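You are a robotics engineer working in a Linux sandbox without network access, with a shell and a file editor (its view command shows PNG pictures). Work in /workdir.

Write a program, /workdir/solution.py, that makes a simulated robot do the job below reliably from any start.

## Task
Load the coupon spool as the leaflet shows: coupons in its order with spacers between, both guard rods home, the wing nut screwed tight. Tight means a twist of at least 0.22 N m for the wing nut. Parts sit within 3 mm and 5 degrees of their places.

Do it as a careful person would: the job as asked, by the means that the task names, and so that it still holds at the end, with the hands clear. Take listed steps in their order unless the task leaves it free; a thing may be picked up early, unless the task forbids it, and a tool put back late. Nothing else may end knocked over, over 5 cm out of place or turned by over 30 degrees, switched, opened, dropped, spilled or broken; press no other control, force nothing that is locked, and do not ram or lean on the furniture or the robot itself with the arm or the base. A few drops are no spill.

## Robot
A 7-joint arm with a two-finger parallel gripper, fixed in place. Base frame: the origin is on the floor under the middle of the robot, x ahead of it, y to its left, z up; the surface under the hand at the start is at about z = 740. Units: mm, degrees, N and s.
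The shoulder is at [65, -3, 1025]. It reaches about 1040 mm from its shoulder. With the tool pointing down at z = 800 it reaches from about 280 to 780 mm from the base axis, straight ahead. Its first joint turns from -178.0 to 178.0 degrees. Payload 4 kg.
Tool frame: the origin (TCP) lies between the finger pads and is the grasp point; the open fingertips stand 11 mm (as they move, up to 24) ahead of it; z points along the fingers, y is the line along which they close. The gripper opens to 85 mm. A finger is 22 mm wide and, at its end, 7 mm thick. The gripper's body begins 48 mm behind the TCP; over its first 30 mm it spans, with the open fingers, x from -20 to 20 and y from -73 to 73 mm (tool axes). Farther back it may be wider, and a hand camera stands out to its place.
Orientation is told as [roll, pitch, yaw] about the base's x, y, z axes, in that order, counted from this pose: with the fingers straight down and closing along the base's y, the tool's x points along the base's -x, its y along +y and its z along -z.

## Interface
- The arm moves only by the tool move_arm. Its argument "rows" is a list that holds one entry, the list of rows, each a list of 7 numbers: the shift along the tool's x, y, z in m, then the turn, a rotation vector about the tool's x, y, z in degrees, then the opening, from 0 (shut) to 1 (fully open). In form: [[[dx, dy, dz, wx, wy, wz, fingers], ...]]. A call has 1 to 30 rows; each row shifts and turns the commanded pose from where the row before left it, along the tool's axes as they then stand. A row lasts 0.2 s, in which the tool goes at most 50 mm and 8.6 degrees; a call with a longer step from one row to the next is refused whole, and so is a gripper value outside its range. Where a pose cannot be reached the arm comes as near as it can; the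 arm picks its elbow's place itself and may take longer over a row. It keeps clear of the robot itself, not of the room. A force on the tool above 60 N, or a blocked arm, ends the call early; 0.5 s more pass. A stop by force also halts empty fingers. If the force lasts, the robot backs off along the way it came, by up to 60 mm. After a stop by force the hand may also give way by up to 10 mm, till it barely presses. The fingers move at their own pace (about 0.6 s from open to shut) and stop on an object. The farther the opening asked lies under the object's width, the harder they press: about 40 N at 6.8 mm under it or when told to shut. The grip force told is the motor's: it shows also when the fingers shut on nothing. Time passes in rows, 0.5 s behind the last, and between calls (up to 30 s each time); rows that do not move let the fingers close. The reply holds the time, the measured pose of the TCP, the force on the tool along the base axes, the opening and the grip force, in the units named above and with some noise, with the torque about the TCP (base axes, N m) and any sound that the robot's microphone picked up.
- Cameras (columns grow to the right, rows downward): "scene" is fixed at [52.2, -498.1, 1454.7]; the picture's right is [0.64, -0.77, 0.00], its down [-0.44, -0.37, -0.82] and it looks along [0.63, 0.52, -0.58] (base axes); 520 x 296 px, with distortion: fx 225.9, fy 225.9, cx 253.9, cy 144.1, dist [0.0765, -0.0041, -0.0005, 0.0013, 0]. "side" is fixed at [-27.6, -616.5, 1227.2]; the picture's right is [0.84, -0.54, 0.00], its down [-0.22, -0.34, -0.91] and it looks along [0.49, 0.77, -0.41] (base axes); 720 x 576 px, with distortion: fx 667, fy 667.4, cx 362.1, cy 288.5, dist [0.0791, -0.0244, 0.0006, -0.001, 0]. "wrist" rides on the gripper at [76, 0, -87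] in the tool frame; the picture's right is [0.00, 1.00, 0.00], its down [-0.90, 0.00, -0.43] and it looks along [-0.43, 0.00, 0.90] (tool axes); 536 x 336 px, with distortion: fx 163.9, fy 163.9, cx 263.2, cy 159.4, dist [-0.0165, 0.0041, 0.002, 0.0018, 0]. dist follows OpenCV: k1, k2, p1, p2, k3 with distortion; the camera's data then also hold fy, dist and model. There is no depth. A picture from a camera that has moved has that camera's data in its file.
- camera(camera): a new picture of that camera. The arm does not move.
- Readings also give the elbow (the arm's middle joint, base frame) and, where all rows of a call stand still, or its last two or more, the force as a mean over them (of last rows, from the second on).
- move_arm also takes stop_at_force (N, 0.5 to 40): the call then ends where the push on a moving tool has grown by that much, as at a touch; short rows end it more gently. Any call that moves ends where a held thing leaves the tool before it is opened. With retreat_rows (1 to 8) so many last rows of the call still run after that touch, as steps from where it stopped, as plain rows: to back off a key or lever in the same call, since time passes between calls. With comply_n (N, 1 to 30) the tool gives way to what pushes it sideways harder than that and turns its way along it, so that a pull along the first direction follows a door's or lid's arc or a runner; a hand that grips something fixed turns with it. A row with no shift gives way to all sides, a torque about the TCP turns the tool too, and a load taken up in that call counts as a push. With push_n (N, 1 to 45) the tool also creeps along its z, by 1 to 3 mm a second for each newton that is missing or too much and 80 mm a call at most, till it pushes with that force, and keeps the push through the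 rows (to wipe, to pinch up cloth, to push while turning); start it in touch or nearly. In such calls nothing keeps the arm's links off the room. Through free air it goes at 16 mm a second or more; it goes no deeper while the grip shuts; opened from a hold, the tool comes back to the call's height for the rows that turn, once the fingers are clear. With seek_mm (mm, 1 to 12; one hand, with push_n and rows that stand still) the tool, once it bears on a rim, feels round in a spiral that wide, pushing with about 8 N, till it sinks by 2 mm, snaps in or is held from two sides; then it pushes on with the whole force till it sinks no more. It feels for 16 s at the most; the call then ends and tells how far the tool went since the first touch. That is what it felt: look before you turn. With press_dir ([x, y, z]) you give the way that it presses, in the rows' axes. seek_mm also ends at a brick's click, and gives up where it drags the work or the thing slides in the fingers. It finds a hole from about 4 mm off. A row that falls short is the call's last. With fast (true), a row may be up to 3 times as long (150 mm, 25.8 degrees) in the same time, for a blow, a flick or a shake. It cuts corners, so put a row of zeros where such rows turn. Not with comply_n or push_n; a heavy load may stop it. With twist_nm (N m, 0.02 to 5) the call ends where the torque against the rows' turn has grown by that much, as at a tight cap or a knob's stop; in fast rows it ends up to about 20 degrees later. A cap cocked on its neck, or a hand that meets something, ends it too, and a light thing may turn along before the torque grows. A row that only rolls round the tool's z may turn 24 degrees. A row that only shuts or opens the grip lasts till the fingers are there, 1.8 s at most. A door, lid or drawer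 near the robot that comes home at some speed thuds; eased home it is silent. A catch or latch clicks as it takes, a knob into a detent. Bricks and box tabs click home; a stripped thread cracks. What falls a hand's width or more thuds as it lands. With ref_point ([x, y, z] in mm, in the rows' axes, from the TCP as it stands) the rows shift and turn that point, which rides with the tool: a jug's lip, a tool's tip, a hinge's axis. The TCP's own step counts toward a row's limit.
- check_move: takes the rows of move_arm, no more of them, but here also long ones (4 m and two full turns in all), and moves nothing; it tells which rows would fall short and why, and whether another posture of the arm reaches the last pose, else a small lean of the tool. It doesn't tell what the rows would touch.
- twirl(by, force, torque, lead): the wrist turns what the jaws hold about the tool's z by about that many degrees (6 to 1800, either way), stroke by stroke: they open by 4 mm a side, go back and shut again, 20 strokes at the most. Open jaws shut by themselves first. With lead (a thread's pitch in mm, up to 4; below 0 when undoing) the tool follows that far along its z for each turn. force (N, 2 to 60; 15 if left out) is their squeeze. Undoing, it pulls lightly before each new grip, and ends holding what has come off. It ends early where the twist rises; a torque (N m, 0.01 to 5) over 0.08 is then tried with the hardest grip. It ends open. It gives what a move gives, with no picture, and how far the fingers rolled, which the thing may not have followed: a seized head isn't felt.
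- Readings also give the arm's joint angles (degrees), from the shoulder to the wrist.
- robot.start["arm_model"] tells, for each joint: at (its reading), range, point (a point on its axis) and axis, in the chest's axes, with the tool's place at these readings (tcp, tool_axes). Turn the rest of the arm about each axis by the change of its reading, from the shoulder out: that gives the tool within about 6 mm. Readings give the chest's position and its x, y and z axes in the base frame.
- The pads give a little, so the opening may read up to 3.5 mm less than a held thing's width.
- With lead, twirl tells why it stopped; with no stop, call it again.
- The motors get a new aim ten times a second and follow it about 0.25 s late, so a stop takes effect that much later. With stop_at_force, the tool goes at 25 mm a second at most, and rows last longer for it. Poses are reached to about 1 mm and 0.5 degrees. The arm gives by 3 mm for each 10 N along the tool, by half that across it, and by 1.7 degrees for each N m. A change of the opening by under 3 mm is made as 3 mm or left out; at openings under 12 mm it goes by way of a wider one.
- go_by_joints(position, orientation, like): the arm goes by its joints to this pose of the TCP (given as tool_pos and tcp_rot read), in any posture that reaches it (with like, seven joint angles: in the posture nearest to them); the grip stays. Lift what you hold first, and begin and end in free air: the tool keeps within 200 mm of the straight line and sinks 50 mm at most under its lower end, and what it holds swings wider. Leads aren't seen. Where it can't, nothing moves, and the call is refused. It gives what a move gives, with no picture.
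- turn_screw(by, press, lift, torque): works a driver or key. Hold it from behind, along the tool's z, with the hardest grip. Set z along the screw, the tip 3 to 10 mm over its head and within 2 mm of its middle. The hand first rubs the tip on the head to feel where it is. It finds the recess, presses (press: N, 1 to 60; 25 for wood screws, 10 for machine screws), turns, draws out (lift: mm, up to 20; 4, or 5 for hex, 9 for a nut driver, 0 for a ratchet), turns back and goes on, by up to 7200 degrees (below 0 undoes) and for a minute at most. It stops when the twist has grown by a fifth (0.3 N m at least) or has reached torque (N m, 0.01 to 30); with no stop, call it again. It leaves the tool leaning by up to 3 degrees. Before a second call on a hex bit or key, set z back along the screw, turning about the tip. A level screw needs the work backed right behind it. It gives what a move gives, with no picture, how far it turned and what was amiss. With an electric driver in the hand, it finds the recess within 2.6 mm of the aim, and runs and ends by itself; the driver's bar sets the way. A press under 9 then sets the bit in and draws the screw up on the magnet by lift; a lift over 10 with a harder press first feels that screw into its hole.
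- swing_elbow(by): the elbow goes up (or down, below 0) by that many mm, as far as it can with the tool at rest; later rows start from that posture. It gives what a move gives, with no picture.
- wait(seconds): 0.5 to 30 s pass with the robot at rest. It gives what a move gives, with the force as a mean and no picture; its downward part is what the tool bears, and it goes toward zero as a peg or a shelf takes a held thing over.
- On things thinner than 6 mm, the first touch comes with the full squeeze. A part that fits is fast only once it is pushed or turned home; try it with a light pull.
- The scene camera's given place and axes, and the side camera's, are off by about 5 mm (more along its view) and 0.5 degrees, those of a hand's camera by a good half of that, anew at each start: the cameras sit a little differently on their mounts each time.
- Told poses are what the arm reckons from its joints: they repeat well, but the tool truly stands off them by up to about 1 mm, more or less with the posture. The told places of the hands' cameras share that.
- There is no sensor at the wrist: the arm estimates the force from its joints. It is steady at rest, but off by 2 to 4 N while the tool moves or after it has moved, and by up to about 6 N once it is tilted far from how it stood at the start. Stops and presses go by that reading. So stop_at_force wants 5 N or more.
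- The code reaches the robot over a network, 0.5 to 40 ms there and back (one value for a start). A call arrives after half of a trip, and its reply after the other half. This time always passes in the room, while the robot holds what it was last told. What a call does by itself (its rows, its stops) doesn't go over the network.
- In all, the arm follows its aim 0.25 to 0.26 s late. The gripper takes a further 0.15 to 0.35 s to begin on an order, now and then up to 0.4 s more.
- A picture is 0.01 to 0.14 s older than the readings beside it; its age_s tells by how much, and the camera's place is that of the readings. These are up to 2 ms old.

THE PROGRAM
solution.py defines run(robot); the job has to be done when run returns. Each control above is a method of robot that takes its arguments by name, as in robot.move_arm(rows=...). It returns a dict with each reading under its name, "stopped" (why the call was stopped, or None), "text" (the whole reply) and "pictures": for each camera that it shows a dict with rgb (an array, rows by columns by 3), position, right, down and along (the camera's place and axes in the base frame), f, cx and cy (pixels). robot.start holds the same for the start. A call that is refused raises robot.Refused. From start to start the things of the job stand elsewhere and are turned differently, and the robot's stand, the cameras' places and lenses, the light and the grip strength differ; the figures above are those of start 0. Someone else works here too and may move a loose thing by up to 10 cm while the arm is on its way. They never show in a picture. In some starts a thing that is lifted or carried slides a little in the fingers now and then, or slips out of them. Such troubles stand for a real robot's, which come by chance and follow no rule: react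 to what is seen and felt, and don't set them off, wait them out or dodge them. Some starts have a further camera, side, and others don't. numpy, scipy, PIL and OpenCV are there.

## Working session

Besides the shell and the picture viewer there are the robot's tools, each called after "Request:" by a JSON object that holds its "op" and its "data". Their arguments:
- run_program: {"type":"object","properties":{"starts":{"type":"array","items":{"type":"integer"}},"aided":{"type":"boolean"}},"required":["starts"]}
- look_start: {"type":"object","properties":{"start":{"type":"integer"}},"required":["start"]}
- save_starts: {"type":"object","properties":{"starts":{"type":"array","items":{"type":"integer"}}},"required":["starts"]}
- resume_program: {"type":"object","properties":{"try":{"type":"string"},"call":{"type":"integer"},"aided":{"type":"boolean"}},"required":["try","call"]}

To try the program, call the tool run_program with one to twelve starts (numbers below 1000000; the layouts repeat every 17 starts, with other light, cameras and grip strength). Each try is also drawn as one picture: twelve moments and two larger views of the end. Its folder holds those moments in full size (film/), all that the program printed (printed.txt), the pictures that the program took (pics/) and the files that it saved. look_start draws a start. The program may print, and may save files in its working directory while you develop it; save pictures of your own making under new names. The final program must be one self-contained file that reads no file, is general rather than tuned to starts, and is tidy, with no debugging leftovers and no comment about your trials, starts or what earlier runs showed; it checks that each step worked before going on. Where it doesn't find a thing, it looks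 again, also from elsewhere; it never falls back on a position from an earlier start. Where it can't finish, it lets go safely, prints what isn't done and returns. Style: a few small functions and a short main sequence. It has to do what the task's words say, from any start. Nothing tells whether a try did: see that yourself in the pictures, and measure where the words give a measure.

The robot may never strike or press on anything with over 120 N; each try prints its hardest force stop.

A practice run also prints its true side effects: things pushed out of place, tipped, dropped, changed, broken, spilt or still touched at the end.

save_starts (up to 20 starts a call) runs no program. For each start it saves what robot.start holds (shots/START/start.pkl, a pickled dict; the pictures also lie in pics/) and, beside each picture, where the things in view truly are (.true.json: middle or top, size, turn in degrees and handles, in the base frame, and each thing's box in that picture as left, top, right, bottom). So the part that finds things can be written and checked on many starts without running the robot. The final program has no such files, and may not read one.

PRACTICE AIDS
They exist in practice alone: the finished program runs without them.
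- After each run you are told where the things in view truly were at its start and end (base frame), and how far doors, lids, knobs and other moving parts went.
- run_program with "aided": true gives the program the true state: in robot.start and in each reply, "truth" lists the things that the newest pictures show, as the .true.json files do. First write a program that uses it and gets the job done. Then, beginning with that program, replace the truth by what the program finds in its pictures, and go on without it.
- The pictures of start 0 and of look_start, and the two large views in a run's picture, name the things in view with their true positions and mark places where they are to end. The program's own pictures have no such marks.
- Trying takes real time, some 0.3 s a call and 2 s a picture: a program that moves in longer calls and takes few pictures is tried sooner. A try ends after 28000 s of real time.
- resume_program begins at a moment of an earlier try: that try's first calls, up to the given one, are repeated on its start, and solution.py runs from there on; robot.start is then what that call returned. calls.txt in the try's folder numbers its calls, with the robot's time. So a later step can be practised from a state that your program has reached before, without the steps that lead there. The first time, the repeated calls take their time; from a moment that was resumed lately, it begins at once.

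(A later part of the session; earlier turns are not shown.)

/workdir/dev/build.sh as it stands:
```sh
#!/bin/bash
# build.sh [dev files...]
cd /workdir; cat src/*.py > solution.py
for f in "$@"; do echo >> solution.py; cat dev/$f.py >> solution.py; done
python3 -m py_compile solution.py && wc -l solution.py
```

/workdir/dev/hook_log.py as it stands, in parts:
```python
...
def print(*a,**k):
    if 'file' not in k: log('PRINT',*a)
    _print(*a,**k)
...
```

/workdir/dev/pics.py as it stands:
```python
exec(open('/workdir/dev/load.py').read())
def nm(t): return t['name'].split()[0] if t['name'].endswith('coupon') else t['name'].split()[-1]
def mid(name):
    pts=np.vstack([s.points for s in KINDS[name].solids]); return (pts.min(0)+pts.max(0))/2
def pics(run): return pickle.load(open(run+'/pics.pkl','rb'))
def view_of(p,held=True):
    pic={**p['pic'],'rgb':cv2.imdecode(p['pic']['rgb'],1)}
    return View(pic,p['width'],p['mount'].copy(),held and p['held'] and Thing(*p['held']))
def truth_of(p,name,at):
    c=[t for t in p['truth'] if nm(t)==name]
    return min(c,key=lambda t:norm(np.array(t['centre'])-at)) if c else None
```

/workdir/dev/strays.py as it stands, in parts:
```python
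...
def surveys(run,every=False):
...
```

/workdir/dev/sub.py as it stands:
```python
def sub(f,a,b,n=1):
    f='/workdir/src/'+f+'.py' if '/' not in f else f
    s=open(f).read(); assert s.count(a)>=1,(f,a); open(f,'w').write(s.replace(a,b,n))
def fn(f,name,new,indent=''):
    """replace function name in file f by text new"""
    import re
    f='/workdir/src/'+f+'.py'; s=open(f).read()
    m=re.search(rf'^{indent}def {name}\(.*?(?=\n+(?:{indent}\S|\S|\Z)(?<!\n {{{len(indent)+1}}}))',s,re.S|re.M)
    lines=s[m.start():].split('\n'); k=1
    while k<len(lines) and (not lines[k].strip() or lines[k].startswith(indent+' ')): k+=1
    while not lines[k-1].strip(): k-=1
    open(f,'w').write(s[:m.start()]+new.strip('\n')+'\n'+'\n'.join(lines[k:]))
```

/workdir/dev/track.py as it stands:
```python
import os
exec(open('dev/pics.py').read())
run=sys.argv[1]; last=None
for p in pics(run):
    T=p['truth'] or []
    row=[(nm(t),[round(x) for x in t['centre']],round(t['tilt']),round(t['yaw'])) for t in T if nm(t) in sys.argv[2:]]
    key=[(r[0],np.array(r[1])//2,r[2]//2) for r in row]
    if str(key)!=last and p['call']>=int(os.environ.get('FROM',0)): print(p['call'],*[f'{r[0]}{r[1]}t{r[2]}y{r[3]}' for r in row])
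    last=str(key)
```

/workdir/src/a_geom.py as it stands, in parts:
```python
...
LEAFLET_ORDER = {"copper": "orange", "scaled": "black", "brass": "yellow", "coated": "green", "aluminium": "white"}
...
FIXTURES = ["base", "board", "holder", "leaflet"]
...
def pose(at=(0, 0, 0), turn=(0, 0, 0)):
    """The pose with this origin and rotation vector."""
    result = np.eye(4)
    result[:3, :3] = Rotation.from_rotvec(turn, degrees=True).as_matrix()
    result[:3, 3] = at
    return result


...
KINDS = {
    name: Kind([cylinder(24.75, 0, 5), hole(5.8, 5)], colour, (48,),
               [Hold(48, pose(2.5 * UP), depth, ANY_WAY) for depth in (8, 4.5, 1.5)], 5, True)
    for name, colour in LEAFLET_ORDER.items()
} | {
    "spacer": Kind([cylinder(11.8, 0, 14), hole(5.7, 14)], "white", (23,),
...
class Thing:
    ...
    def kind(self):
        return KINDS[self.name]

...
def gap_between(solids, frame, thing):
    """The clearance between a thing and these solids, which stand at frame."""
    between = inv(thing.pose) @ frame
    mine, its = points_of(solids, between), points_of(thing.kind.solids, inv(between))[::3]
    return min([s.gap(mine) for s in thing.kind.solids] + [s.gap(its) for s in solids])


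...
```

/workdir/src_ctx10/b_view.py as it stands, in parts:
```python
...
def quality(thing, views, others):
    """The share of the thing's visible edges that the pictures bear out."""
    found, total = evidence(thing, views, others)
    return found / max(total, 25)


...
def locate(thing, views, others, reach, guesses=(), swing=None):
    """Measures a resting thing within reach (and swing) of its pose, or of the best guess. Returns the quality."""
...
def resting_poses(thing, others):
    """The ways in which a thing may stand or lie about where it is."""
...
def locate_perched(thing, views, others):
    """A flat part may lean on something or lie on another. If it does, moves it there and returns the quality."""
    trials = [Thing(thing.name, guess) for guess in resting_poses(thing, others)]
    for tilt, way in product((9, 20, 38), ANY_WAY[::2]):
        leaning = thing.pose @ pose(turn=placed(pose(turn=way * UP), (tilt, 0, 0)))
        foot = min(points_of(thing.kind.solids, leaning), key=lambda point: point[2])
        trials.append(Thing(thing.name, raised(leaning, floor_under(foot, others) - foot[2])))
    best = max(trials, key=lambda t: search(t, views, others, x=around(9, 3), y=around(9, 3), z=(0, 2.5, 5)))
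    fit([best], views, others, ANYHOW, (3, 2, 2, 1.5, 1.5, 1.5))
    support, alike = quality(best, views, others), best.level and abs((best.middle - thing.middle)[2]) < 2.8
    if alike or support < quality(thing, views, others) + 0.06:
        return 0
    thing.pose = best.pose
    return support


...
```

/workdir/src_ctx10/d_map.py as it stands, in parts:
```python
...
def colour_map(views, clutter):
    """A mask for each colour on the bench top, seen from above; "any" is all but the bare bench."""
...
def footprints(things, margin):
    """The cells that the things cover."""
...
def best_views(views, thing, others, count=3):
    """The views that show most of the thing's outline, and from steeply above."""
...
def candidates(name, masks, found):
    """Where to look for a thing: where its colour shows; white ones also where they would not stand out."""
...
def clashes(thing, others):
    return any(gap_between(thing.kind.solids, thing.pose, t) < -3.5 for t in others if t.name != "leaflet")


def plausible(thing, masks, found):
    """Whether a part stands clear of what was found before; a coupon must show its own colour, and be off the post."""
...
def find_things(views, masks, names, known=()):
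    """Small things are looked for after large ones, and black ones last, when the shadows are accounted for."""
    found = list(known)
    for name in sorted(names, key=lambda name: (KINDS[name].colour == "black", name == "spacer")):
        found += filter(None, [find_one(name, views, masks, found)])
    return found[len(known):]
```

```bash
cd /workdir && python3 dev/track.py runs/050_start188 copper 2>&1 | head -12; python3 dev/track.py runs/050_start182 brass | head -14; cat dev/crops.py dev/test_stray.py
```

```text
2 copper[305, 532, 764]t0y104
42 copper[300, 669, 749]t17y103
190 copper[301, 674, 749]t14y99
301 copper[498, 353, 938]t1y-151
304 copper[467, 369, 906]t1y-151
311 copper[468, 370, 773]t0y-147
918 copper[468, 368, 773]t0y-156
3 brass[179, 617, 764]t0y120
42 brass[110, 707, 742]t180y-59
163 brass[265, 692, 761]t159y-68
213 brass[263, 717, 750]t162y-67
360 brass[258, 719, 749]t164y-64
402 brass[464, 539, 936]t176y-123
405 brass[501, 475, 903]t177y-123
411 brass[501, 475, 811]t180y-122
958 brass[503, 473, 811]t180y-133
# crops round a named part (true place) in the pictures of a run: crops.py RUN:name:firstcall ...
exec(open('dev/pics.py').read())
tiles=[]
for a in sys.argv[1:]:
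    run,name,call=a.split(':'); A=[p for p in pics('runs/'+run) if p['call']>int(call)]; L=[]
    for p in A[:26]:
        t=truth_of(p,name,np.zeros(3))
        if not t: continue
        v=view_of(p); c=np.array(t['centre']); d=norm(c-v.camera[:3,3]); px=v.pixels(c)
        if (px>20).all() and px[0]<516 and px[1]<316: L.append((d,p,v,px,t))
    for d,p,v,px,t in sorted(L,key=lambda x:x[0])[:4]:
        s=164*60/d; M=np.float32([[150/s,0,150-px[0]*150/s],[0,150/s,150-px[1]*150/s]])
        im=cv2.warpAffine(v.rgb,M,(300,300),flags=cv2.INTER_CUBIC); cv2.putText(im,f"{run[-3:]} {p['call']} z{t['centre'][2]:.0f} t{t['tilt']} d{d:.0f}",(3,14),0,.5,(255,255,0),1); tiles.append(im)
cv2.imwrite('tmp/a.png',np.clip(grid(tiles,4),0,255).astype(np.uint8)[...,::-1])
# finds and plans grips for the coupons in the surveys of these runs
exec(open('dev/strays.py').read())
def one(run):
    out=[]
    for c,V,known,truth,clutter in surveys(run,True):
        t0=time.time(); masks=colour_map(V[:9],clutter if c else None)
        bar=[] if any(t.name=='bar' for t in known) else ['bar']
        F=find_things(V,masks,[n for n in LEAFLET_ORDER if n in truth]+bar,known); r=f'{run[-3:]} {c} {time.time()-t0:.0f}s'
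        class R: start=dict(tool_pos=[300,300,1000],tcp_rot=[0,0,0],width=85)
        cell=Cell(R); cell.loose=[t for t in known if t.name in FIXTURES]+F
        cell.fitted={t:inv(cell.base.pose)@t.pose for t in known if t.name not in FIXTURES}
        if bar and not any(t.name=='bar' and not is_perched(t,known) for t in F): r+=' BAR?'
        for n,t in truth.items():
            th=[x for x in F if x.name==n]; odd=abs(t['centre'][2]-764)>1 or 3<t['tilt']<177
            if not th: r+=f"\n    {n} z{t['centre'][2]:.0f} t{t['tilt']} MISSING"; continue
            th=th[0]; e=th.middle-t['centre']-(0,0,.4)
            if odd or norm(e)>2.5 or is_perched(th,known):
                try: g=plan_grip(cell,th); g=(g.hold.depth,*g[1:],'bite %.1f'%(fingertips(48)-held_as(th,grip_pose(cell,th,g)).middle[2]))
                except Trouble: g='NO GRIP'
                r+=f"\n    {n} z{t['centre'][2]:.0f} t{t['tilt']} e{e.round(1)} t{np.degrees(np.arccos(min(1,th.pose[2,2]))):.0f} {'P' if is_perched(th,known) else ''} {g} {'' if odd else 'FALSE'}"
        out.append(r)
    return out
with Pool(2) as p:
    for r in p.imap(one,sys.argv[1:]): print('\n'.join(r),flush=True)
```

```bash
cd /workdir && python3 dev/crops.py 050_start188:copper:42 050_start182:brass:213; cat dev/strays.py; timeout 550 python3 dev/test_stray.py runs/050_start188 runs/050_start182
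```

```text
# the surveys of a run in which some coupon is off its peg
import os,re; os.environ['OMP_NUM_THREADS']=os.environ['OPENBLAS_NUM_THREADS']='1'
exec(open('dev/pics.py').read())
from multiprocessing import Pool
cv2.setNumThreads(1)
def surveys(run,every=False):
    A=pics(run); L=open(run+'/log.txt').read(); seen=set()
    S=sorted(glob.glob(run+'/state_*.pkl'),key=lambda f:int(f.split('_')[-1][:-4])); d=pickle.load(open(S[-1],'rb'))
    clutter=None if d['clutter'] is None else np.unpackbits(d['clutter'])[:MAP_CELLS[...,0].size].reshape(MAP_CELLS.shape[:2])>0
    for c in map(int,re.findall(r'\[(\d+)\] > survey',L)):
        P=[p for p in A if p['call']>c][:13]
        if len(P)<13 or not P[11]['things']: continue
        known=[Thing(n,q) for n,q in (P[11]['things'] if c else [x for x in P[12]['things'] if x[0] in FIXTURES])]
        fitted=[t.name for t in known]
        truth={nm(t):t for p in P[:12] for t in p['truth'] if nm(t) in LEAFLET_ORDER and nm(t) not in fitted}
        key=str([(n,np.array(t['centre'])//3,t['tilt']//4) for n,t in sorted(truth.items())])
        odd=any(abs(t['centre'][2]-764)>1 or 3<t['tilt']<177 for t in truth.values())
        if key in seen or not (odd or every): continue
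        seen.add(key); V=[view_of(p) for p in P[:12]]
        for v in V: v.mount=P[12]['mount']
        yield c,V,known,truth,clutter
188 0 10s
188 40 10s
    copper z749 t17 MISSING
188 187 11s
    copper z749 t14 MISSING
188 380 6s
    brass z752 t0 e[-0.4 -0.3  0.1] t0  (8, 285, 0, 16, 0, 'bite 3.0') 
    aluminium z767 t39 e[-0.6 -0.1 -0.9] t40 P (8, 315, 24, 16, 0, 'bite 4.7') 
182 0 9s
182 40 13s
    copper z748 t13 e[-0.3  0.9  0.1] t20 P (8, 30, 0, 16, 0, 'bite 8.0') 
    brass z742 t180 e[ 0.1 -0.7  0.1] t0  (8, 15, 0, 16, 0, 'bite 3.0') 
182 161 21s
    brass z761 t159 e[-0.3 -0.6 -1. ] t20 P (8, 345, 8, 16, 0, 'bite 6.6') 
    aluminium z768 t30 e[-0.5  1.  -1. ] t32 P (8, 300, 0, 16, 0, 'bite 8.0') 
182 213 10s
    brass z750 t162 MISSING
    aluminium z742 t0 e[-0.5 -0.2  0.1] t0  (8, 330, 0, 16, 0, 'bite 3.0') 
182 358 7s
    brass z749 t164 e[-0.8  1.1  0.5] t21 P (8, 30, 16, 16, 0, 'bite 5.4') 
    aluminium z742 t0 e[-0.3 -0.3  0.1] t0  (8, 330, 0, 16, 0, 'bite 3.0') 
182 574 0s
```

View /workdir/tmp/a.png

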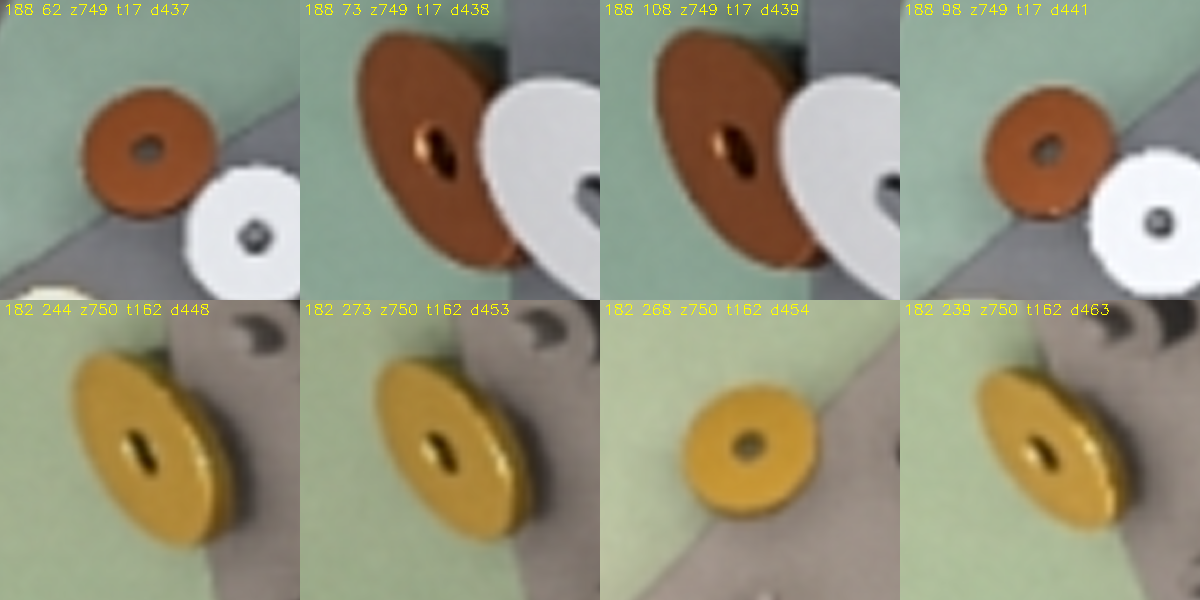

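```bash
cd /workdir && cat > tmp/dbg.py <<'E'
exec(open('dev/strays.py').read())
for run,name,cs in (('runs/050_start188','copper',(40,187)),('runs/050_start182','brass',(213,))):
    for c,V,known,truth,clutter in surveys(run,True):
        if c not in cs: continue
        masks=colour_map(V[:9],clutter); found=[t for t in known if t.name in FIXTURES]+[t for t in known if t.name not in FIXTURES]
        print(run,c,truth[name]['centre'],truth[name]['tilt'],[t.name for t in found])
        fp=footprints([Thing(name,pose(truth[name]['centre']))],0); print({k:round(m[fp].mean(),2) for k,m in masks.items() if m[fp].any()}, 'clutter',clutter[fp].mean())
        for spot,merit in candidates(name,masks,found):
            if merit<.15: continue
            g=resting_poses(Thing(name,spot),found); th=Thing(name,g[0]); s=locate(th,best_views(V,th,found),found,9,g); print(' ',spot[:3,3],round(merit,2),th.middle,round(s,2))
            p=locate_perched(th,best_views(V,th,found,5),found); print('   perched',p,th.middle,np.degrees(np.arccos(th.pose[2,2].clip(-1,1))),plausible(th,masks,found),[(t.name,round(gap_between(th.kind.solids,th.pose,t),1)) for t in found])
E
python3 tmp/dbg.py
```

```text
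runs/050_start188 40 [300.0, 669.0, 749.0] 17 ['base', 'board', 'holder', 'leaflet']
{'bench': np.float64(0.2), 'grey': np.float64(0.06), 'white': np.float64(0.06), 'red': np.float64(0.0), 'orange': np.float64(0.59), 'yellow': np.float64(0.09), 'any': np.float64(0.8), 'bulky': np.float64(0.69)} clutter 0.0
  [300.  662.5 740. ] 0.64 [299.24 668.01 742.5 ] 0.7
   perched 0 [299.24 668.01 742.5 ] 7.014466275831948e-05 False [('base', np.float64(244.7)), ('board', np.float64(-5.0)), ('holder', np.float64(465.2)), ('leaflet', np.float64(144.9))]
  [302.5 682.5 740. ] 0.17 [298.81 668.71 742.5 ] 0.7
   perched 0 [298.81 668.71 742.5 ] 6.065399309858864e-05 False [('base', np.float64(245.5)), ('board', np.float64(-5.0)), ('holder', np.float64(466.0)), ('leaflet', np.float64(145.2))]
  [337.5 295.  740. ] 0.17 [338.99 284.68 742.5 ] 0.26
   perched 0 [338.99 284.68 742.5 ] 2.4774151603363134e-05 False [('base', np.float64(39.1)), ('board', np.float64(184.5)), ('holder', np.float64(336.9)), ('leaflet', np.float64(352.8))]
  [280.  662.5 740. ] 0.17 [288.7  654.29 742.5 ] 0.29
   perched 0.7030839256673511 [298.4  667.32 750.52] 19.560249826137575 True [('base', np.float64(238.5)), ('board', np.float64(0.0)), ('holder', np.float64(465.4)), ('leaflet', np.float64(148.0))]
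runs/050_start188 187 [301.0, 674.0, 749.0] 14 ['base', 'board', 'holder', 'leaflet']
{'bench': np.float64(0.13), 'grey': np.float64(0.03), 'white': np.float64(0.04), 'orange': np.float64(0.71), 'yellow': np.float64(0.09), 'any': np.float64(0.87), 'bulky': np.float64(0.73)} clutter 0.0
  [300. 670. 740.] 0.84 [300.97 673.74 742.5 ] 0.7
   perched 0 [300.97 673.74 742.5 ] 7.843573462042503e-05 False [('base', np.float64(246.8)), ('board', np.float64(-5.0)), ('holder', np.float64(470.3)), ('leaflet', np.float64(144.4))]
  [317.5 680.  740. ] 0.17 [302.39 673.18 742.5 ] 0.63
   perched 0.7057788781569307 [300.04 674.37 749.  ] 19.030027912906338 True [('base', np.float64(244.6)), ('board', np.float64(1.2)), ('holder', np.float64(471.7)), ('leaflet', np.float64(147.1))]
  [282.5 660.  740. ] 0.15 [292.43 658.76 742.5 ] 0.27
   perched 0.7041424176588379 [299.94 674.1  748.55] 17.45365852592066 True [('base', np.float64(246.1)), ('board', np.float64(0.5)), ('holder', np.float64(471.3)), ('leaflet', np.float64(147.1))]
  [317.5 660.  740. ] 0.15 [318.35 650.72 764.5 ] 0.35
   perched 0 [318.35 650.72 764.5 ] 7.791824752721901e-05 True [('base', np.float64(219.2)), ('board', np.float64(-1.5)), ('holder', np.float64(443.1)), ('leaflet', np.float64(144.8))]
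runs/050_start182 213 [263.0, 717.0, 750.0] 162 ['base', 'board', 'holder', 'leaflet', 'copper', 'spacer', 'scaled', 'spacer']
{'bench': np.float64(0.25), 'orange': np.float64(0.03), 'yellow': np.float64(0.73), 'any': np.float64(0.75), 'bulky': np.float64(0.57)} clutter 0.0
  [265.  712.5 740. ] 0.89 [263.31 716.86 742.5 ] 0.75
   perched 0 [263.31 716.86 742.5 ] 3.1739257785031096e-05 False [('base', np.float64(262.4)), ('board', np.float64(-5.0)), ('holder', np.float64(412.8)), ('leaflet', np.float64(97.5)), ('copper', np.float64(290.7)), ('spacer', np.float64(303.5)), ('scaled', np.float64(291.1)), ('spacer', np.float64(303.0))]
  [535.  307.5 740. ] 0.34 [535.59 296.93 742.5 ] 0.17
   perched 0.33016134899308835 [543.2  292.11 751.15] 42.9116094338157 True [('base', np.float64(86.7)), ('board', np.float64(229.7)), ('holder', np.float64(54.5)), ('leaflet', np.float64(184.2)), ('copper', np.float64(110.0)), ('spacer', np.float64(123.2)), ('scaled', np.float64(122.4)), ('spacer', np.float64(136.5))]
  [545. 285. 740.] 0.32 [548.1  280.39 742.5 ] 0.33
   perched 0.36053321599070814 [544.25 284.95 759.27] 46.071729295614894 True [('base', np.float64(97.5)), ('board', np.float64(233.0)), ('holder', np.float64(57.6)), ('leaflet', np.float64(189.7)), ('copper', np.float64(122.0)), ('spacer', np.float64(134.9)), ('scaled', np.float64(135.0)), ('spacer', np.float64(148.6))]
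  [505. 480. 740.] 0.21 [506.52 472.99 758.5 ] 0.25
   perched 0.7824772914291147 [501.8  473.41 773.49] 3.6752345891014335 False [('base', np.float64(-1.3)), ('board', np.float64(137.9)), ('holder', np.float64(105.7)), ('leaflet', np.float64(105.8)), ('copper', np.float64(-2.4)), ('spacer', np.float64(-1.2)), ('scaled', np.float64(11.9)), ('spacer', np.float64(16.9))]
```

```bash
cd /workdir && python3 - <<'E'
import sys; sys.path.insert(0,'dev')
from sub import *
sub('b_view','''    if alike or support < quality(thing, views, others) + 0.06:
        return 0''','''    if alike or support < quality(thing, views, others) + 0.06 and not clashes(thing, others):
        return 0''')
E
dev/build.sh hook_log; (timeout 3000 python3 dev/test_stray.py runs/050_start18* runs/048_start18* > tmp/stray.txt 2>&1; cat tmp/stray.txt | grep -v "^1.. .* [0-9]*s$" | cut -c1-120)
```

```text
1619 solution.py
    brass z752 t0 e[-0.8  0.6  0.6] t3 P (8, 60, 0, 16, 0, 'bite 3.0') 
    aluminium z767 t39 e[-0.3  0.3  0.4] t39 P (8, 270, -16, 16, 0, 'bite 5.4') 
    brass z752 t0 e[-0.2  1.2  1.8] t6 P (8, 30, 0, 16, 0, 'bite 3.0') 
    coated z742 t180 e[-1.5  0.7  0.1] t0  (8, 45, 0, 16, 0, 'bite 3.0') 
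    aluminium z759 t16 e[-0.3  1.5  1. ] t19 P (8, 0, -16, 16, 0, 'bite 5.4') 
    brass z752 t0 e[-1.1  1.3  1.6] t5 P (8, 345, 0, 16, 0, 'bite 3.0') 
    coated z742 t180 e[-1.3  0.9  0.1] t0  (8, 45, 0, 16, 0, 'bite 3.0') 
    aluminium z759 t16 e[-0.3  1.4  0.8] t19 P (4.5, 345, 0, 16, 0, 'bite 4.5') 
    brass z762 t24 e[-0.3  0.5  0.6] t25 P (8, 345, 8, 16, 0, 'bite 6.6') 
    coated z742 t180 e[-1.8  1.   0.1] t0  (8, 45, 0, 16, 0, 'bite 3.0') 
    aluminium z759 t16 e[-0.5  1.5  0.6] t18 P (4.5, 345, 0, 16, 0, 'bite 4.5') 
    coated z742 t180 e[-1.2 -0.2  0.1] t0  (8, 0, 0, 16, 0, 'bite 3.0') 
    copper z748 t13 e[-0.3  0.9  0.1] t20 P (8, 30, 0, 16, 0, 'bite 8.0') 
    brass z742 t180 e[ 0.1 -0.7  0.1] t0  (8, 15, 0, 16, 0, 'bite 3.0') 
    brass z761 t159 e[-0.3 -0.6 -1. ] t20 P (8, 345, 8, 16, 0, 'bite 6.6') 
    aluminium z768 t30 e[-0.5  1.  -1. ] t32 P (8, 300, 0, 16, 0, 'bite 8.0') 
    brass z750 t162 e[-0.6  1.1 -0.5] t22 P (4.5, 15, 8, 16, 0, 'bite 3.0') 
    aluminium z742 t0 e[-0.5 -0.2  0.1] t0  (8, 330, 0, 16, 0, 'bite 3.0') 
    brass z749 t164 e[-0.8  1.1  0.5] t21 P (8, 30, 16, 16, 0, 'bite 5.4') 
    aluminium z742 t0 e[-0.3 -0.3  0.1] t0  (8, 330, 0, 16, 0, 'bite 3.0') 
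    scaled z761 t21 e[-0.3 -0.5 -0.9] t23 P (8, 240, -8, 16, 0, 'bite 6.6') 
    aluminium z768 t21 e[-0.5  0.3 -0.3] t29 P (8, 240, -16, 16, 0, 'bite 5.4') 
    scaled z752 t0 MISSING
    aluminium z757 t0 e[-0.8  0.2  1.4] t3 P (8, 240, 0, 16, 0, 'bite 3.0') 
    scaled z752 t0 e[-1.1 -0.1  0.1] t0  (8, 240, 0, 16, 0, 'bite 3.0') 
    aluminium z742 t0 e[-1.   0.3  0.1] t0  (8, 270, 0, 16, 0, 'bite 3.0') 
    scaled z752 t180 e[-0.3  1.2  0.1] t0  (8, 45, 8, 16, 0, 'bite 1.5') 
    aluminium z752 t180 e[-0.6  1.4  0.1] t0  (8, 345, 0, 16, 0, 'bite 3.0') 
    scaled z752 t180 e[-0.6  1.   0.1] t0  (8, 45, 8, 16, 0, 'bite 1.5') 
    aluminium z752 t180 e[-0.7  1.4  0.1] t0  (8, 345, 0, 16, 0, 'bite 3.0') 
    scaled z752 t180 e[-0.7  1.4  0.1] t0  (8, 45, 8, 16, 0, 'bite 1.5') 
    aluminium z752 t180 e[-0.7  0.6  0.1] t0  (8, 345, 0, 16, 0, 'bite 3.0') 
    brass z761 t9 e[-1.1 -0.1  3.1] t0  (8, 345, 0, 16, 0, 'bite 8.0') 
    aluminium z752 t180 MISSING
    aluminium z752 t180 e[-0.6  1.6  0.1] t0  (8, 345, 0, 16, 0, 'bite 3.0') 
    brass z752 t180 e[-0.1 -0.3  0.1] t0  (8, 45, 0, 16, 0, 'bite 3.0') 
    aluminium z763 t25 e[ 0.3  0.1 -0.5] t25 P (8, 270, 0, 16, 0, 'bite 8.0') 
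    copper z752 t0 e[ 0.  -0.2  0.1] t0  (8, 15, 8, 16, 0, 'bite 1.5') 
    coated z767 t39 e[-0.2  1.  -0.3] t39 P (8, 345, 0, 16, 0, 'bite 8.0') 
    scaled z752 t0 e[-0.5  0.9  0.1] t0  (8, 315, 0, 16, 0, 'bite 3.0') 
    coated z767 t39 e[-0.1  0.7 -0.1] t39 P (8, 345, 0, 16, 0, 'bite 8.0') 
    aluminium z748 t12 e[ 0.   1.4 -0.4] t14 P (8, 345, 8, 16, 0, 'bite 6.6') 
    brass z762 t23 e[-0.3  0.  -0. ] t26 P (8, 300, -8, 16, 0, 'bite 6.6') 
    aluminium z759 t15 e[0.3 0.5 0.3] t14 P (8, 0, 8, 16, 0, 'bite 6.6') 
    coated z757 t11 e[0.3 0.5 0.2] t6 P (8, 15, 0, 16, 0, 'bite 3.0') 
    aluminium z759 t16 e[ 0.3 -0.9  0.6] t15 P (8, 15, 8, 16, 0, 'bite 6.6') 
    coated z752 t0 e[0.1 0.  0.1] t0  (8, 300, 0, 16, 0, 'bite 3.0') 
    aluminium z742 t0 e[0.2 0.2 0.1] t0  (8, 60, 0, 16, 0, 'bite 3.0') 
    copper z749 t17 e[-1.5 -1.3  1.4] t21 P (4.5, 30, 8, 16, 0, 'bite 3.0') 
    copper z749 t14 e[-1.   0.2 -0.9] t18 P (8, 15, 8, 16, 0, 'bite 6.6') 
    brass z752 t0 e[-0.4 -0.3  0.1] t0  (8, 285, 0, 16, 0, 'bite 3.0') 
    aluminium z767 t39 e[-0.6 -0.1 -0.9] t40 P (8, 315, 24, 16, 0, 'bite 4.7') 
    coated z752 t180 e[-0.6 -0.4  0.1] t0  (8, 285, 0, 16, -5, 'bite 3.0') 
    aluminium z756 t7 e[-0.4 -0.3  0.2] t12 P (8, 345, -8, 16, 0, 'bite 5.7') 
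    copper z752 t0 e[-1.3  0.7  1.6] t6 P (8, 60, 0, 16, 0, 'bite 3.0') 
    brass z767 t38 e[-0.5  0.8  1.6] t42 P (8, 45, 24, 16, 0, 'bite 4.7') 
    coated z752 t0 MISSING
    aluminium z757 t180 e[-0.6  1.2  2. ] t6 P (8, 330, 0, 16, 0, 'bite 3.0') 
    coated z752 t0 MISSING
    aluminium z757 t180 e[-0.1  1.1  2.2] t6 P (8, 345, 0, 16, 0, 'bite 3.0') 
    coated z752 t0 MISSING
    aluminium z757 t180 e[-0.4  1.   2.2] t5 P (8, 330, 0, 16, 0, 'bite 3.0') 
    coated z752 t0 MISSING
    aluminium z757 t180 e[-0.1  1.   2.6] t5 P (8, 330, 0, 16, 0, 'bite 3.0') 
    coated z752 t0 MISSING
    aluminium z757 t180 e[-1.1  0.4  2.2] t4 P (8, 330, 0, 16, 0, 'bite 3.0') 
    coated z752 t0 MISSING
    aluminium z757 t180 e[-0.5  0.5  2.7] t5 P (8, 330, 0, 16, 0, 'bite 3.0') 
    coated z752 t0 MISSING
    aluminium z757 t180 e[-0.9  1.2  2.6] t6 P (8, 330, 0, 16, 0, 'bite 3.0') 
    brass z762 t155 e[ 0.   0.3 -0.4] t23 P (4.5, 0, 0, 16, 0, 'bite 4.5') 
    aluminium z752 t180 e[-0.4  1.   0.1] t0  (8, 285, 0, 16, -5, 'bite 3.0') 
    brass z752 t180 e[0.2 1.  0.1] t0  (8, 15, 8, 16, 0, 'bite 1.5') 
    coated z761 t9 e[-0.5  0.8  1.4] t14 P (4.5, 345, 0, 16, 0, 'bite 4.5') 
    aluminium z752 t180 e[-0.6  1.   0.1] t0  (8, 285, 0, 16, -5, 'bite 3.0') 
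    brass z752 t180 e[0.4 0.6 0.1] t0  (1.5, 345, 0, 16, 0, 'bite 1.5') 
    coated z761 t9 e[-0.6  0.7  0.9] t14 P (4.5, 0, 0, 16, 0, 'bite 4.5') 
    aluminium z752 t180 e[-0.6  0.6  0.1] t0  (8, 285, 0, 16, -5, 'bite 3.0') 
    copper z752 t0 e[ 0.4 -0.6  0.1] t0  (8, 345, 8, 16, 0, 'bite 1.5') 
    coated z767 t37 e[-0.2  0.1 -0.4] t38 P (8, 330, 0, 16, 0, 'bite 8.0') 
    copper z752 t0 e[ 0.3 -0.6  0.1] t0  (8, 330, 8, 16, 0, 'bite 1.5') 
    coated z767 t37 e[ 0.3 -0.1  0.1] t37 P (8, 330, 0, 16, 0, 'bite 8.0') 
    copper z752 t0 e[ 0.6 -0.4  0.1] t0  (8, 330, 8, 16, 0, 'bite 1.5') 
    coated z767 t37 e[ 0.2  0.3 -0.1] t37 P (8, 330, 0, 16, 0, 'bite 8.0') 
    copper z752 t0 e[ 0.1 -0.3  0.1] t0  (8, 345, 8, 16, 0, 'bite 1.5') 
    coated z767 t37 e[ 0.1  0.2 -0.5] t38 P (8, 330, 0, 16, 0, 'bite 8.0') 
    copper z752 t0 e[ 0.5 -0.3  0.1] t0  (8, 0, 8, 16, 0, 'bite 1.5') 
    coated z767 t37 e[ 0.2  0.1 -0.2] t38 P (8, 330, 0, 16, 0, 'bite 8.0') 
    brass z752 t180 e[ 0.4 -1.2  0.1] t0  (8, 315, 8, 16, 0, 'bite 1.5') 
    coated z767 t37 e[ 0.1 -0.4 -0.2] t38 P (8, 330, 0, 16, 0, 'bite 8.0') 
    aluminium z752 t180 e[ 0.1 -0.3  0.1] t0  (8, 270, 0, 16, 0, 'bite 3.0') 
    brass z752 t180 e[-0.8  0.3  0.5] t6 P (8, 315, 8, 16, 0, 'bite 1.5') 
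    coated z767 t37 e[-0.4  0.2 -0.5] t38 P (4.5, 330, 0, 16, 0, 'bite 4.5') 
    aluminium z752 t180 e[-0.5  0.3  0.6] t4 P (8, 270, 8, 16, 0, 'bite 1.5') 
    brass z752 t180 e[ 0.4 -0.5  0.1] t0  (8, 285, 8, 16, 0, 'bite 1.5') 
    coated z767 t37 e[ 0.1 -0.1 -0.7] t38 P (8, 330, 0, 16, 0, 'bite 8.0') 
    aluminium z752 t180 e[ 0.  -0.1  0.1] t0  (8, 270, 8, 16, 0, 'bite 1.5') 
    brass z752 t180 e[ 0.3 -1.   0.1] t0  (8, 285, 8, 16, 0, 'bite 1.5') 
    coated z767 t37 e[ 0.3 -0.1 -0.3] t38 P (8, 330, 0, 16, 0, 'bite 8.0') 
    aluminium z752 t180 e[ 0.1 -0.1  0.1] t0  (8, 270, 0, 16, 0, 'bite 3.0') 
    brass z752 t180 e[-0.4 -0.8  0.1] t0  (8, 285, 8, 16, 0, 'bite 1.5') 
    coated z767 t37 e[ 0.   0.1 -0.1] t38 P (8, 330, 0, 16, 0, 'bite 8.0') 
    aluminium z752 t180 e[-0.1 -0.1  0.1] t0  (8, 270, 0, 16, 0, 'bite 3.0') 
    brass z752 t180 e[ 0.3 -1.   0.1] t0  (8, 15, 8, 16, 0, 'bite 1.5') 
    coated z767 t37 e[-0.1  0.2 -0.4] t38 P (8, 330, 0, 16, 0, 'bite 8.0') 
    aluminium z752 t180 e[-0.4  0.3  0.8] t5 P (8, 270, 8, 16, 0, 'bite 1.5') 
    copper z749 t15 e[-0.1 -0.3  0.1] t12 P (8, 195, 0, 16, 0, 'bite 8.0') 
    coated z775 t90 MISSING
    scaled z752 t0 e[-1.  -0.7  0.6] t0  (8, 15, 0, 16, 0, 'bite 3.5') 
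    coated z775 t90 MISSING
    aluminium z767 t39 e[-0.2 -0.   1.1] t40 P (8, 300, 8, 16, 0, 'bite 6.6') 
    coated z775 t90 MISSING
    aluminium z742 t0 e[-0.6  0.4  0.1] t0  (8, 45, 0, 16, 0, 'bite 3.0') 
    coated z775 t90 MISSING
    aluminium z742 t0 e[-0.6 -0.2  0.1] t0  (8, 60, 0, 16, 0, 'bite 3.0') 
    copper z752 t0 e[-1.   0.8  0.1] t0  (8, 45, 0, 16, -5, 'bite 3.0') 
    aluminium z767 t39 e[-0.4  0.4  1. ] t40 P (8, 0, 24, 16, 0, 'bite 4.7') 
    copper z770 t6 e[0.3 0.2 0.6] t1 P (8, 330, 0, 16, 0, 'bite 3.0') 
    coated z764 t0 MISSING
    copper z769 t9 e[-0.3  0.4 -0.4] t5 P (8, 240, 0, 16, 0, 'bite 3.0') 
    coated z765 t6 MISSING
    scaled z748 t14 e[ 0.2 -0.  -0.9] t14 P (8, 30, 0, 16, 0, 'bite 8.0') 
    aluminium z742 t180 e[0.2 0.2 0.1] t0  (8, 345, 16, 16, 5, 'bite 1.6') 
    aluminium z742 t180 e[ 0.8 -0.5  0.1] t0  (8, 345, 16, 16, 5, 'bite 1.6') 
    aluminium z742 t180 e[ 0.1 -1.   0.1] t0  (8, 345, 16, 16, 5, 'bite 1.6') 
    aluminium z742 t180 e[ 0.2 -1.1  0.1] t0  (8, 345, 16, 16, 5, 'bite 1.6') 
    copper z752 t0 e[ 0.1 -0.   0.1] t0  (8, 330, 8, 16, 0, 'bite 1.5') 
    scaled z764 t0 e[-49.2 -59.8   4.9] t38 P (8, 300, 0, 16, 0, 'bite 8.0') FALSE
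    aluminium z769 t40 e[ 0.3  0.5 -0. ] t39 P (8, 255, 0, 16, 0, 'bite 8.0') 
    copper z752 t0 MISSING
    scaled z757 t0 e[ 1.4 -0.7 -0.6] t3 P (8, 30, 0, 16, 0, 'bite 3.0') 
    aluminium z742 t0 e[0.5 0.6 0.1] t0  (8, 285, 0, 16, 0, 'bite 3.0') 
    copper z752 t0 e[ 0.2 -0.3  0.1] t0  (8, 345, 8, 16, 0, 'bite 1.5') 
    scaled z742 t0 e[0.2 0.7 0.1] t0  (8, 330, 0, 16, 0, 'bite 3.0') 
    aluminium z742 t0 e[0.5 0.4 0.1] t0  (8, 285, 0, 16, 0, 'bite 3.0') 
    copper z752 t0 e[-0.6  0.6  0.1] t0  (8, 345, 8, 16, 0, 'bite 1.5') 
    scaled z742 t0 e[-0.   0.9  0.1] t0  (8, 330, 0, 16, 0, 'bite 3.0') 
    aluminium z742 t0 e[0.4 0.5 0.1] t0  (8, 285, 0, 16, 0, 'bite 3.0') 
    copper z769 t0 e[ 1.  -0.1  0.3] t3 P (8, 300, 0, 16, 0, 'bite 3.0') 
    coated z764 t0 MISSING
    brass z769 t0 e[ 0.6 -0.4  0.1] t0 P (8, 315, 0, 16, 0, 'bite 3.0') 
    aluminium z764 t0 e[  227.  -1111.9    -4.2] t45 P NO GRIP FALSE
    copper z742 t180 e[-0.2  0.   0.1] t0  (8, 315, 0, 16, 0, 'bite 3.0') 
    coated z748 t166 e[-0.1 -0.5  0.5] t10 P (8, 345, 8, 16, 0, 'bite 6.6') 
```

```bash
cd /workdir && grep -B4 FALSE tmp/stray.txt | cut -c1-120; cat > tmp/dbg.py <<'E'
exec(open('dev/strays.py').read())
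run,c0,name=sys.argv[1],int(sys.argv[2]),sys.argv[3]
for c,V,known,truth,clutter in surveys(run,True):
    if c!=c0: continue
    masks=colour_map(V[:9],clutter if c else None); found=list(known)
    order=[n for n in LEAFLET_ORDER if n in truth]+['bar']; order=sorted(order,key=lambda n:KINDS[n].colour=='black')
    found+=find_things(V,masks,order[:order.index(name)],found)
    print(run,c,truth[name]['centre'],truth[name]['tilt'],[t.name for t in found])
    for spot,merit in candidates(name,masks,found):
        if merit<.15: continue
        g=resting_poses(Thing(name,spot),found); th=Thing(name,g[0]); s=locate(th,best_views(V,th,found),found,9,g); print(' ',spot[:3,3],round(merit,2),th.middle,round(s,2),plausible(th,masks,found),clashes(th,found))
        p=locate_perched(th,best_views(V,th,found,5),found); print('   perched',round(p,2),th.middle,np.degrees(np.arccos(th.pose[2,2].clip(-1,1))).round(),plausible(th,masks,found))
E
```

```text
    aluminium z742 t180 e[ 0.2 -1.1  0.1] t0  (8, 345, 16, 16, 5, 'bite 1.6') 
186 0 7s
186 74 18s
    copper z752 t0 e[ 0.1 -0.   0.1] t0  (8, 330, 8, 16, 0, 'bite 1.5') 
    scaled z764 t0 e[-49.2 -59.8   4.9] t38 P (8, 300, 0, 16, 0, 'bite 8.0') FALSE
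--
    copper z769 t0 e[ 1.  -0.1  0.3] t3 P (8, 300, 0, 16, 0, 'bite 3.0') 
    coated z764 t0 MISSING
187 168 22s
    brass z769 t0 e[ 0.6 -0.4  0.1] t0 P (8, 315, 0, 16, 0, 'bite 3.0') 
    aluminium z764 t0 e[  227.  -1111.9    -4.2] t45 P NO GRIP FALSE
```

```bash
cd /workdir && (python3 tmp/dbg.py runs/048_start186 74 scaled & python3 tmp/dbg.py runs/048_start187 168 aluminium > tmp/o2.txt; wait; cat tmp/o2.txt)
```

```text
runs/048_start186 74 [246.0, 721.0, 764.0] 0 ['base', 'board', 'holder', 'leaflet', 'copper', 'brass', 'coated', 'aluminium', 'bar']
  [202.5 655.  740. ] 0.6 [207.52 647.98 764.5 ] 0.37 True False
   perched 0.67 [196.76 661.17 769.27] 38.0 True
  [242.5 732.5 740. ] 0.54 [246.06 721.19 764.5 ] 0.75 True False
   perched 0 [246.06 721.19 764.5 ] 0.0 True
  [257.5 717.5 740. ] 0.35 [246.23 720.92 764.5 ] 0.74 True False
   perched 0 [246.23 720.92 764.5 ] 0.0 True
  [190. 635. 740.] 0.27 [201.23 647.87 764.5 ] 0.28 True False
   perched 0.4 [195.17 664.39 768.03] 37.0 True
  [217.5 640.  740. ] 0.21 [213.97 644.28 752.5 ] 0.24 False True
   perched 0.53 [203.98 658.63 752.49] 16.0 False
  [227.5 580.  740. ] 0.18 [232.52 568.9  752.5 ] 0.09 False True
   perched 0.25 [243.95 562.86 755.51] 18.0 False
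runs/048_start187 168 [471.0, 385.0, 764.0] 0 ['base', 'board', 'holder', 'leaflet', 'copper', 'spacer', 'scaled', 'spacer', 'brass', 'coated']
  [385. 315. 740.] 0.49 [380.17 305.64 752.5 ] 0.12 True False
   perched 0 [380.17 305.64 752.5 ] 0.0 True
  [370. 160. 740.] 0.47 [379.36 162.82 742.5 ] 0.04 True False
   perched 0 [379.36 162.82 742.5 ] 0.0 True
  [285. 230. 740.] 0.46 [277.66 223.32 742.5 ] 0.04 True False
   perched 0 [277.66 223.32 742.5 ] 0.0 True
  [ 685.  -767.5  740. ] 0.46 [ 689.69 -767.07  742.5 ] 0.52 True False
   perched 0 [ 689.69 -767.07  742.5 ] 0.0 True
  [352.5 170.  740. ] 0.44 [349.76 161.37 742.5 ] 0.03 True False
   perched 0 [349.76 161.37 742.5 ] 0.0 True
  [ 682.5 -747.5  740. ] 0.43 [ 690.83 -736.39  742.5 ] 0.5 True False
   perched 0.68 [ 697.97 -726.94  760.17] 45.0 True
  [441.82 293.98 740.  ] 0.3 [448.87 284.03 752.5 ] 0.2 False True
   perched 0 [448.87 284.03 752.5 ] 0.0 False
  [525.   305.69 740.  ] 0.3 [526.2  306.29 764.5 ] 0.0 False False
   perched 0.2 [526.66 305.51 758.14] 17.0 False
  [388.24 373.28 740.  ] 0.3 [376.83 377.67 752.5 ] 0.29 False True
   perched 0.35 [371.34 384.25 748.33] 3.0 False
  [471.42 385.   740.  ] 0.3 [472.07 385.47 764.5 ] 0.58 False False
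   perched 0 [472.07 385.47 764.5 ] 0.0 False
  [554.6  396.71 740.  ] 0.3 [562.71 404.34 752.5 ] 0.28 False True
   perched 0 [562.71 404.34 752.5 ] 0.0 False
  [446.86 186.   740.  ] 0.2 [453.02 176.48 758.5 ] 0.25 True False
   perched 0.42 [462.61 167.97 750.7 ] 26.0 True
  [464.78 184.31 740.  ] 0.2 [462.62 174.19 758.5 ] 0.23 True False
   perched 0.38 [462.49 167.63 751.32] 24.0 True
  [482.7  182.62 740.  ] 0.2 [481.76 172.16 758.5 ] 0.23 True False
   perched 0 [481.76 172.16 758.5 ] 0.0 True
  [500.62 180.93 740.  ] 0.2 [499.47 170.15 758.5 ] 0.26 True False
   perched 0.37 [498.8  164.19 754.62] 3.0 True
  [518.54 179.23 740.  ] 0.2 [510.96 170.14 758.5 ] 0.24 True False
   perched 0.41 [498.95 164.49 750.34] 29.0 True
  [445.17 168.08 740.  ] 0.2 [456.57 167.64 758.5 ] 0.27 True False
   perched 0.35 [462.59 167.68 752.22] 24.0 True
  [463.09 166.39 740.  ] 0.2 [462.52 167.62 758.5 ] 0.31 True False
   perched 0 [462.52 167.62 758.5 ] 0.0 True
  [481.01 164.7  740.  ] 0.2 [480.94 166.88 758.5 ] 0.21 True False
   perched 0 [480.94 166.88 758.5 ] 0.0 True
  [498.93 163.01 740.  ] 0.2 [498.77 163.87 758.5 ] 0.28 True False
   perched 0 [498.77 163.87 758.5 ] 0.0 True
  [516.85 161.31 740.  ] 0.2 [510.75 162.81 758.5 ] 0.27 True False
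   perched 0 [510.75 162.81 758.5 ] 0.0 True
  [443.47 150.16 740.  ] 0.2 [454.33 142.97 758.5 ] 0.2 True False
   perched 0.64 [462.27 151.87 743.02] 14.0 True
  [461.39 148.47 740.  ] 0.2 [461.92 145.67 758.5 ] 0.2 True False
   perched 0.3 [460.27 136.65 758.17] 11.0 False
  [479.31 146.78 740.  ] 0.2 [473.28 140.42 758.5 ] 0.21 False True
   perched 0.25 [465.86 129.6  777.03] 35.0 False
  [497.23 145.08 740.  ] 0.2 [496.44 144.34 758.5 ] 0.2 True False
   perched 0 [496.44 144.34 758.5 ] 0.0 True
  [515.15 143.39 740.  ] 0.2 [503.43 147.68 758.5 ] 0.2 True False
   perched 0 [503.43 147.68 758.5 ] 0.0 True
  [441.78 132.24 740.  ] 0.2 [453.   121.77 758.5 ] 0.2 False True
   perched 0.21 [461.02 130.86 752.55] 9.0 False
  [459.7  130.55 740.  ] 0.2 [459.22 119.7  758.5 ] 0.36 False True
   perched 0.87 [474.63 111.58 771.64] 23.0 False
  [477.62 128.86 740.  ] 0.2 [472.61 119.29 758.5 ] 0.17 False True
   perched 0.74 [476.94 110.47 770.67] 17.0 False
  [495.54 127.16 740.  ] 0.2 [492.94 117.04 758.5 ] 0.29 False True
   perched 0.97 [477.37 111.16 773.51] 9.0 False
  [513.46 125.47 740.  ] 0.2 [503.39 135.43 758.5 ] 0.16 True False
   perched 0 [503.39 135.43 758.5 ] 0.0 True
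  [440.09 114.32 740.  ] 0.2 [450.3  105.81 758.5 ] 0.29 False True
   perched 0 [450.3  105.81 758.5 ] 0.0 False
  [458.01 112.63 740.  ] 0.2 [457.53 107.16 758.5 ] 0.36 False True
   perched 0.8 [474.97 111.4  772.91] 19.0 False
  [475.93 110.94 740.  ] 0.2 [479.62 104.76 758.5 ] 0.49 False True
   perched 0.85 [476.26 110.49 774.39] 4.0 False
  [493.85 109.24 740.  ] 0.2 [492.11 108.27 758.5 ] 0.34 True False
   perched 0.88 [476.96 108.37 773.45] 28.0 False
  [511.77 107.55 740.  ] 0.2 [500.56  98.43 758.5 ] 0.14 False True
   perched 0.34 [493.12 108.34 761.83] 18.0 False
  [438.4  96.4 740. ] 0.2 [449.72 103.76 758.5 ] 0.22 False True
   perched 0 [449.72 103.76 758.5 ] 0.0 False
  [456.32  94.71 740.  ] 0.2 [457.47 103.71 758.5 ] 0.34 False True
   perched 0.79 [474.86 111.4  772.75] 20.0 False
  [474.24  93.02 740.  ] 0.2 [476.98  99.95 758.5 ] 0.37 False True
   perched 0.87 [476.08 110.61 774.74] 3.0 False
  [492.16  91.32 740.  ] 0.2 [491.9   99.95 758.5 ] 0.39 False True
   perched 0.71 [476.74 110.86 774.68] 6.0 False
  [510.08  89.63 740.  ] 0.2 [498.98  97.3  758.5 ] 0.29 False True
   perched 0.37 [492.71 101.07 762.3 ] 17.0 False
  [436.7   78.48 740.  ] 0.2 [446.44  68.49 758.5 ] 0.21 True False
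   perched 0.28 [451.97  75.12 764.69] 42.0 True
  [454.62  76.79 740.  ] 0.2 [455.35  77.97 758.5 ] 0.28 True False
   perched 0 [455.35  77.97 758.5 ] 0.0 True
  [472.54  75.1  740.  ] 0.2 [469.87  81.85 758.5 ] 0.21 False True
   perched 0.25 [476.99  93.94 764.07] 27.0 False
  [490.46  73.4  740.  ] 0.2 [489.54  73.68 758.5 ] 0.29 True False
   perched 0 [489.54  73.68 758.5 ] 0.0 True
  [508.38  71.71 740.  ] 0.2 [507.91  75.34 758.5 ] 0.23 True False
   perched 0 [507.91  75.34 758.5 ] 0.0 True
  [435.01  60.56 740.  ] 0.2 [446.15  57.11 758.5 ] 0.19 True False
   perched 0.45 [452.71  60.93 749.64] 24.0 True
  [452.93  58.87 740.  ] 0.2 [452.93  56.92 758.5 ] 0.33 True False
   perched 0 [452.93  56.92 758.5 ] 0.0 True
  [470.85  57.18 740.  ] 0.2 [470.2   53.57 758.5 ] 0.22 True False
   perched 0 [470.2   53.57 758.5 ] 0.0 True
  [488.77  55.48 740.  ] 0.2 [488.46  53.63 758.5 ] 0.32 True False
   perched 0 [488.46  53.63 758.5 ] 0.0 True
  [506.69  53.79 740.  ] 0.2 [496.18  52.36 758.5 ] 0.27 True False
   perched 0 [496.18  52.36 758.5 ] 0.0 True
  [433.32  42.64 740.  ] 0.2 [440.5   47.13 758.5 ] 0.25 True False
   perched 0.35 [452.82  57.02 757.69] 34.0 True
  [451.24  40.95 740.  ] 0.2 [451.82  51.11 758.5 ] 0.28 True False
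   perched 0.37 [452.5   57.4  757.04] 18.0 True
  [469.16  39.26 740.  ] 0.2 [469.71  50.45 758.5 ] 0.27 True False
   perched 0.47 [469.91  54.28 749.05] 15.0 True
  [487.08  37.56 740.  ] 0.2 [488.07  46.9  758.5 ] 0.27 True False
   perched 0.36 [488.44  52.78 760.08] 14.0 True
  [505.    35.87 740.  ] 0.2 [494.47  47.13 758.5 ] 0.24 True False
   perched 0.28 [488.5   53.93 753.05] 27.0 True
```

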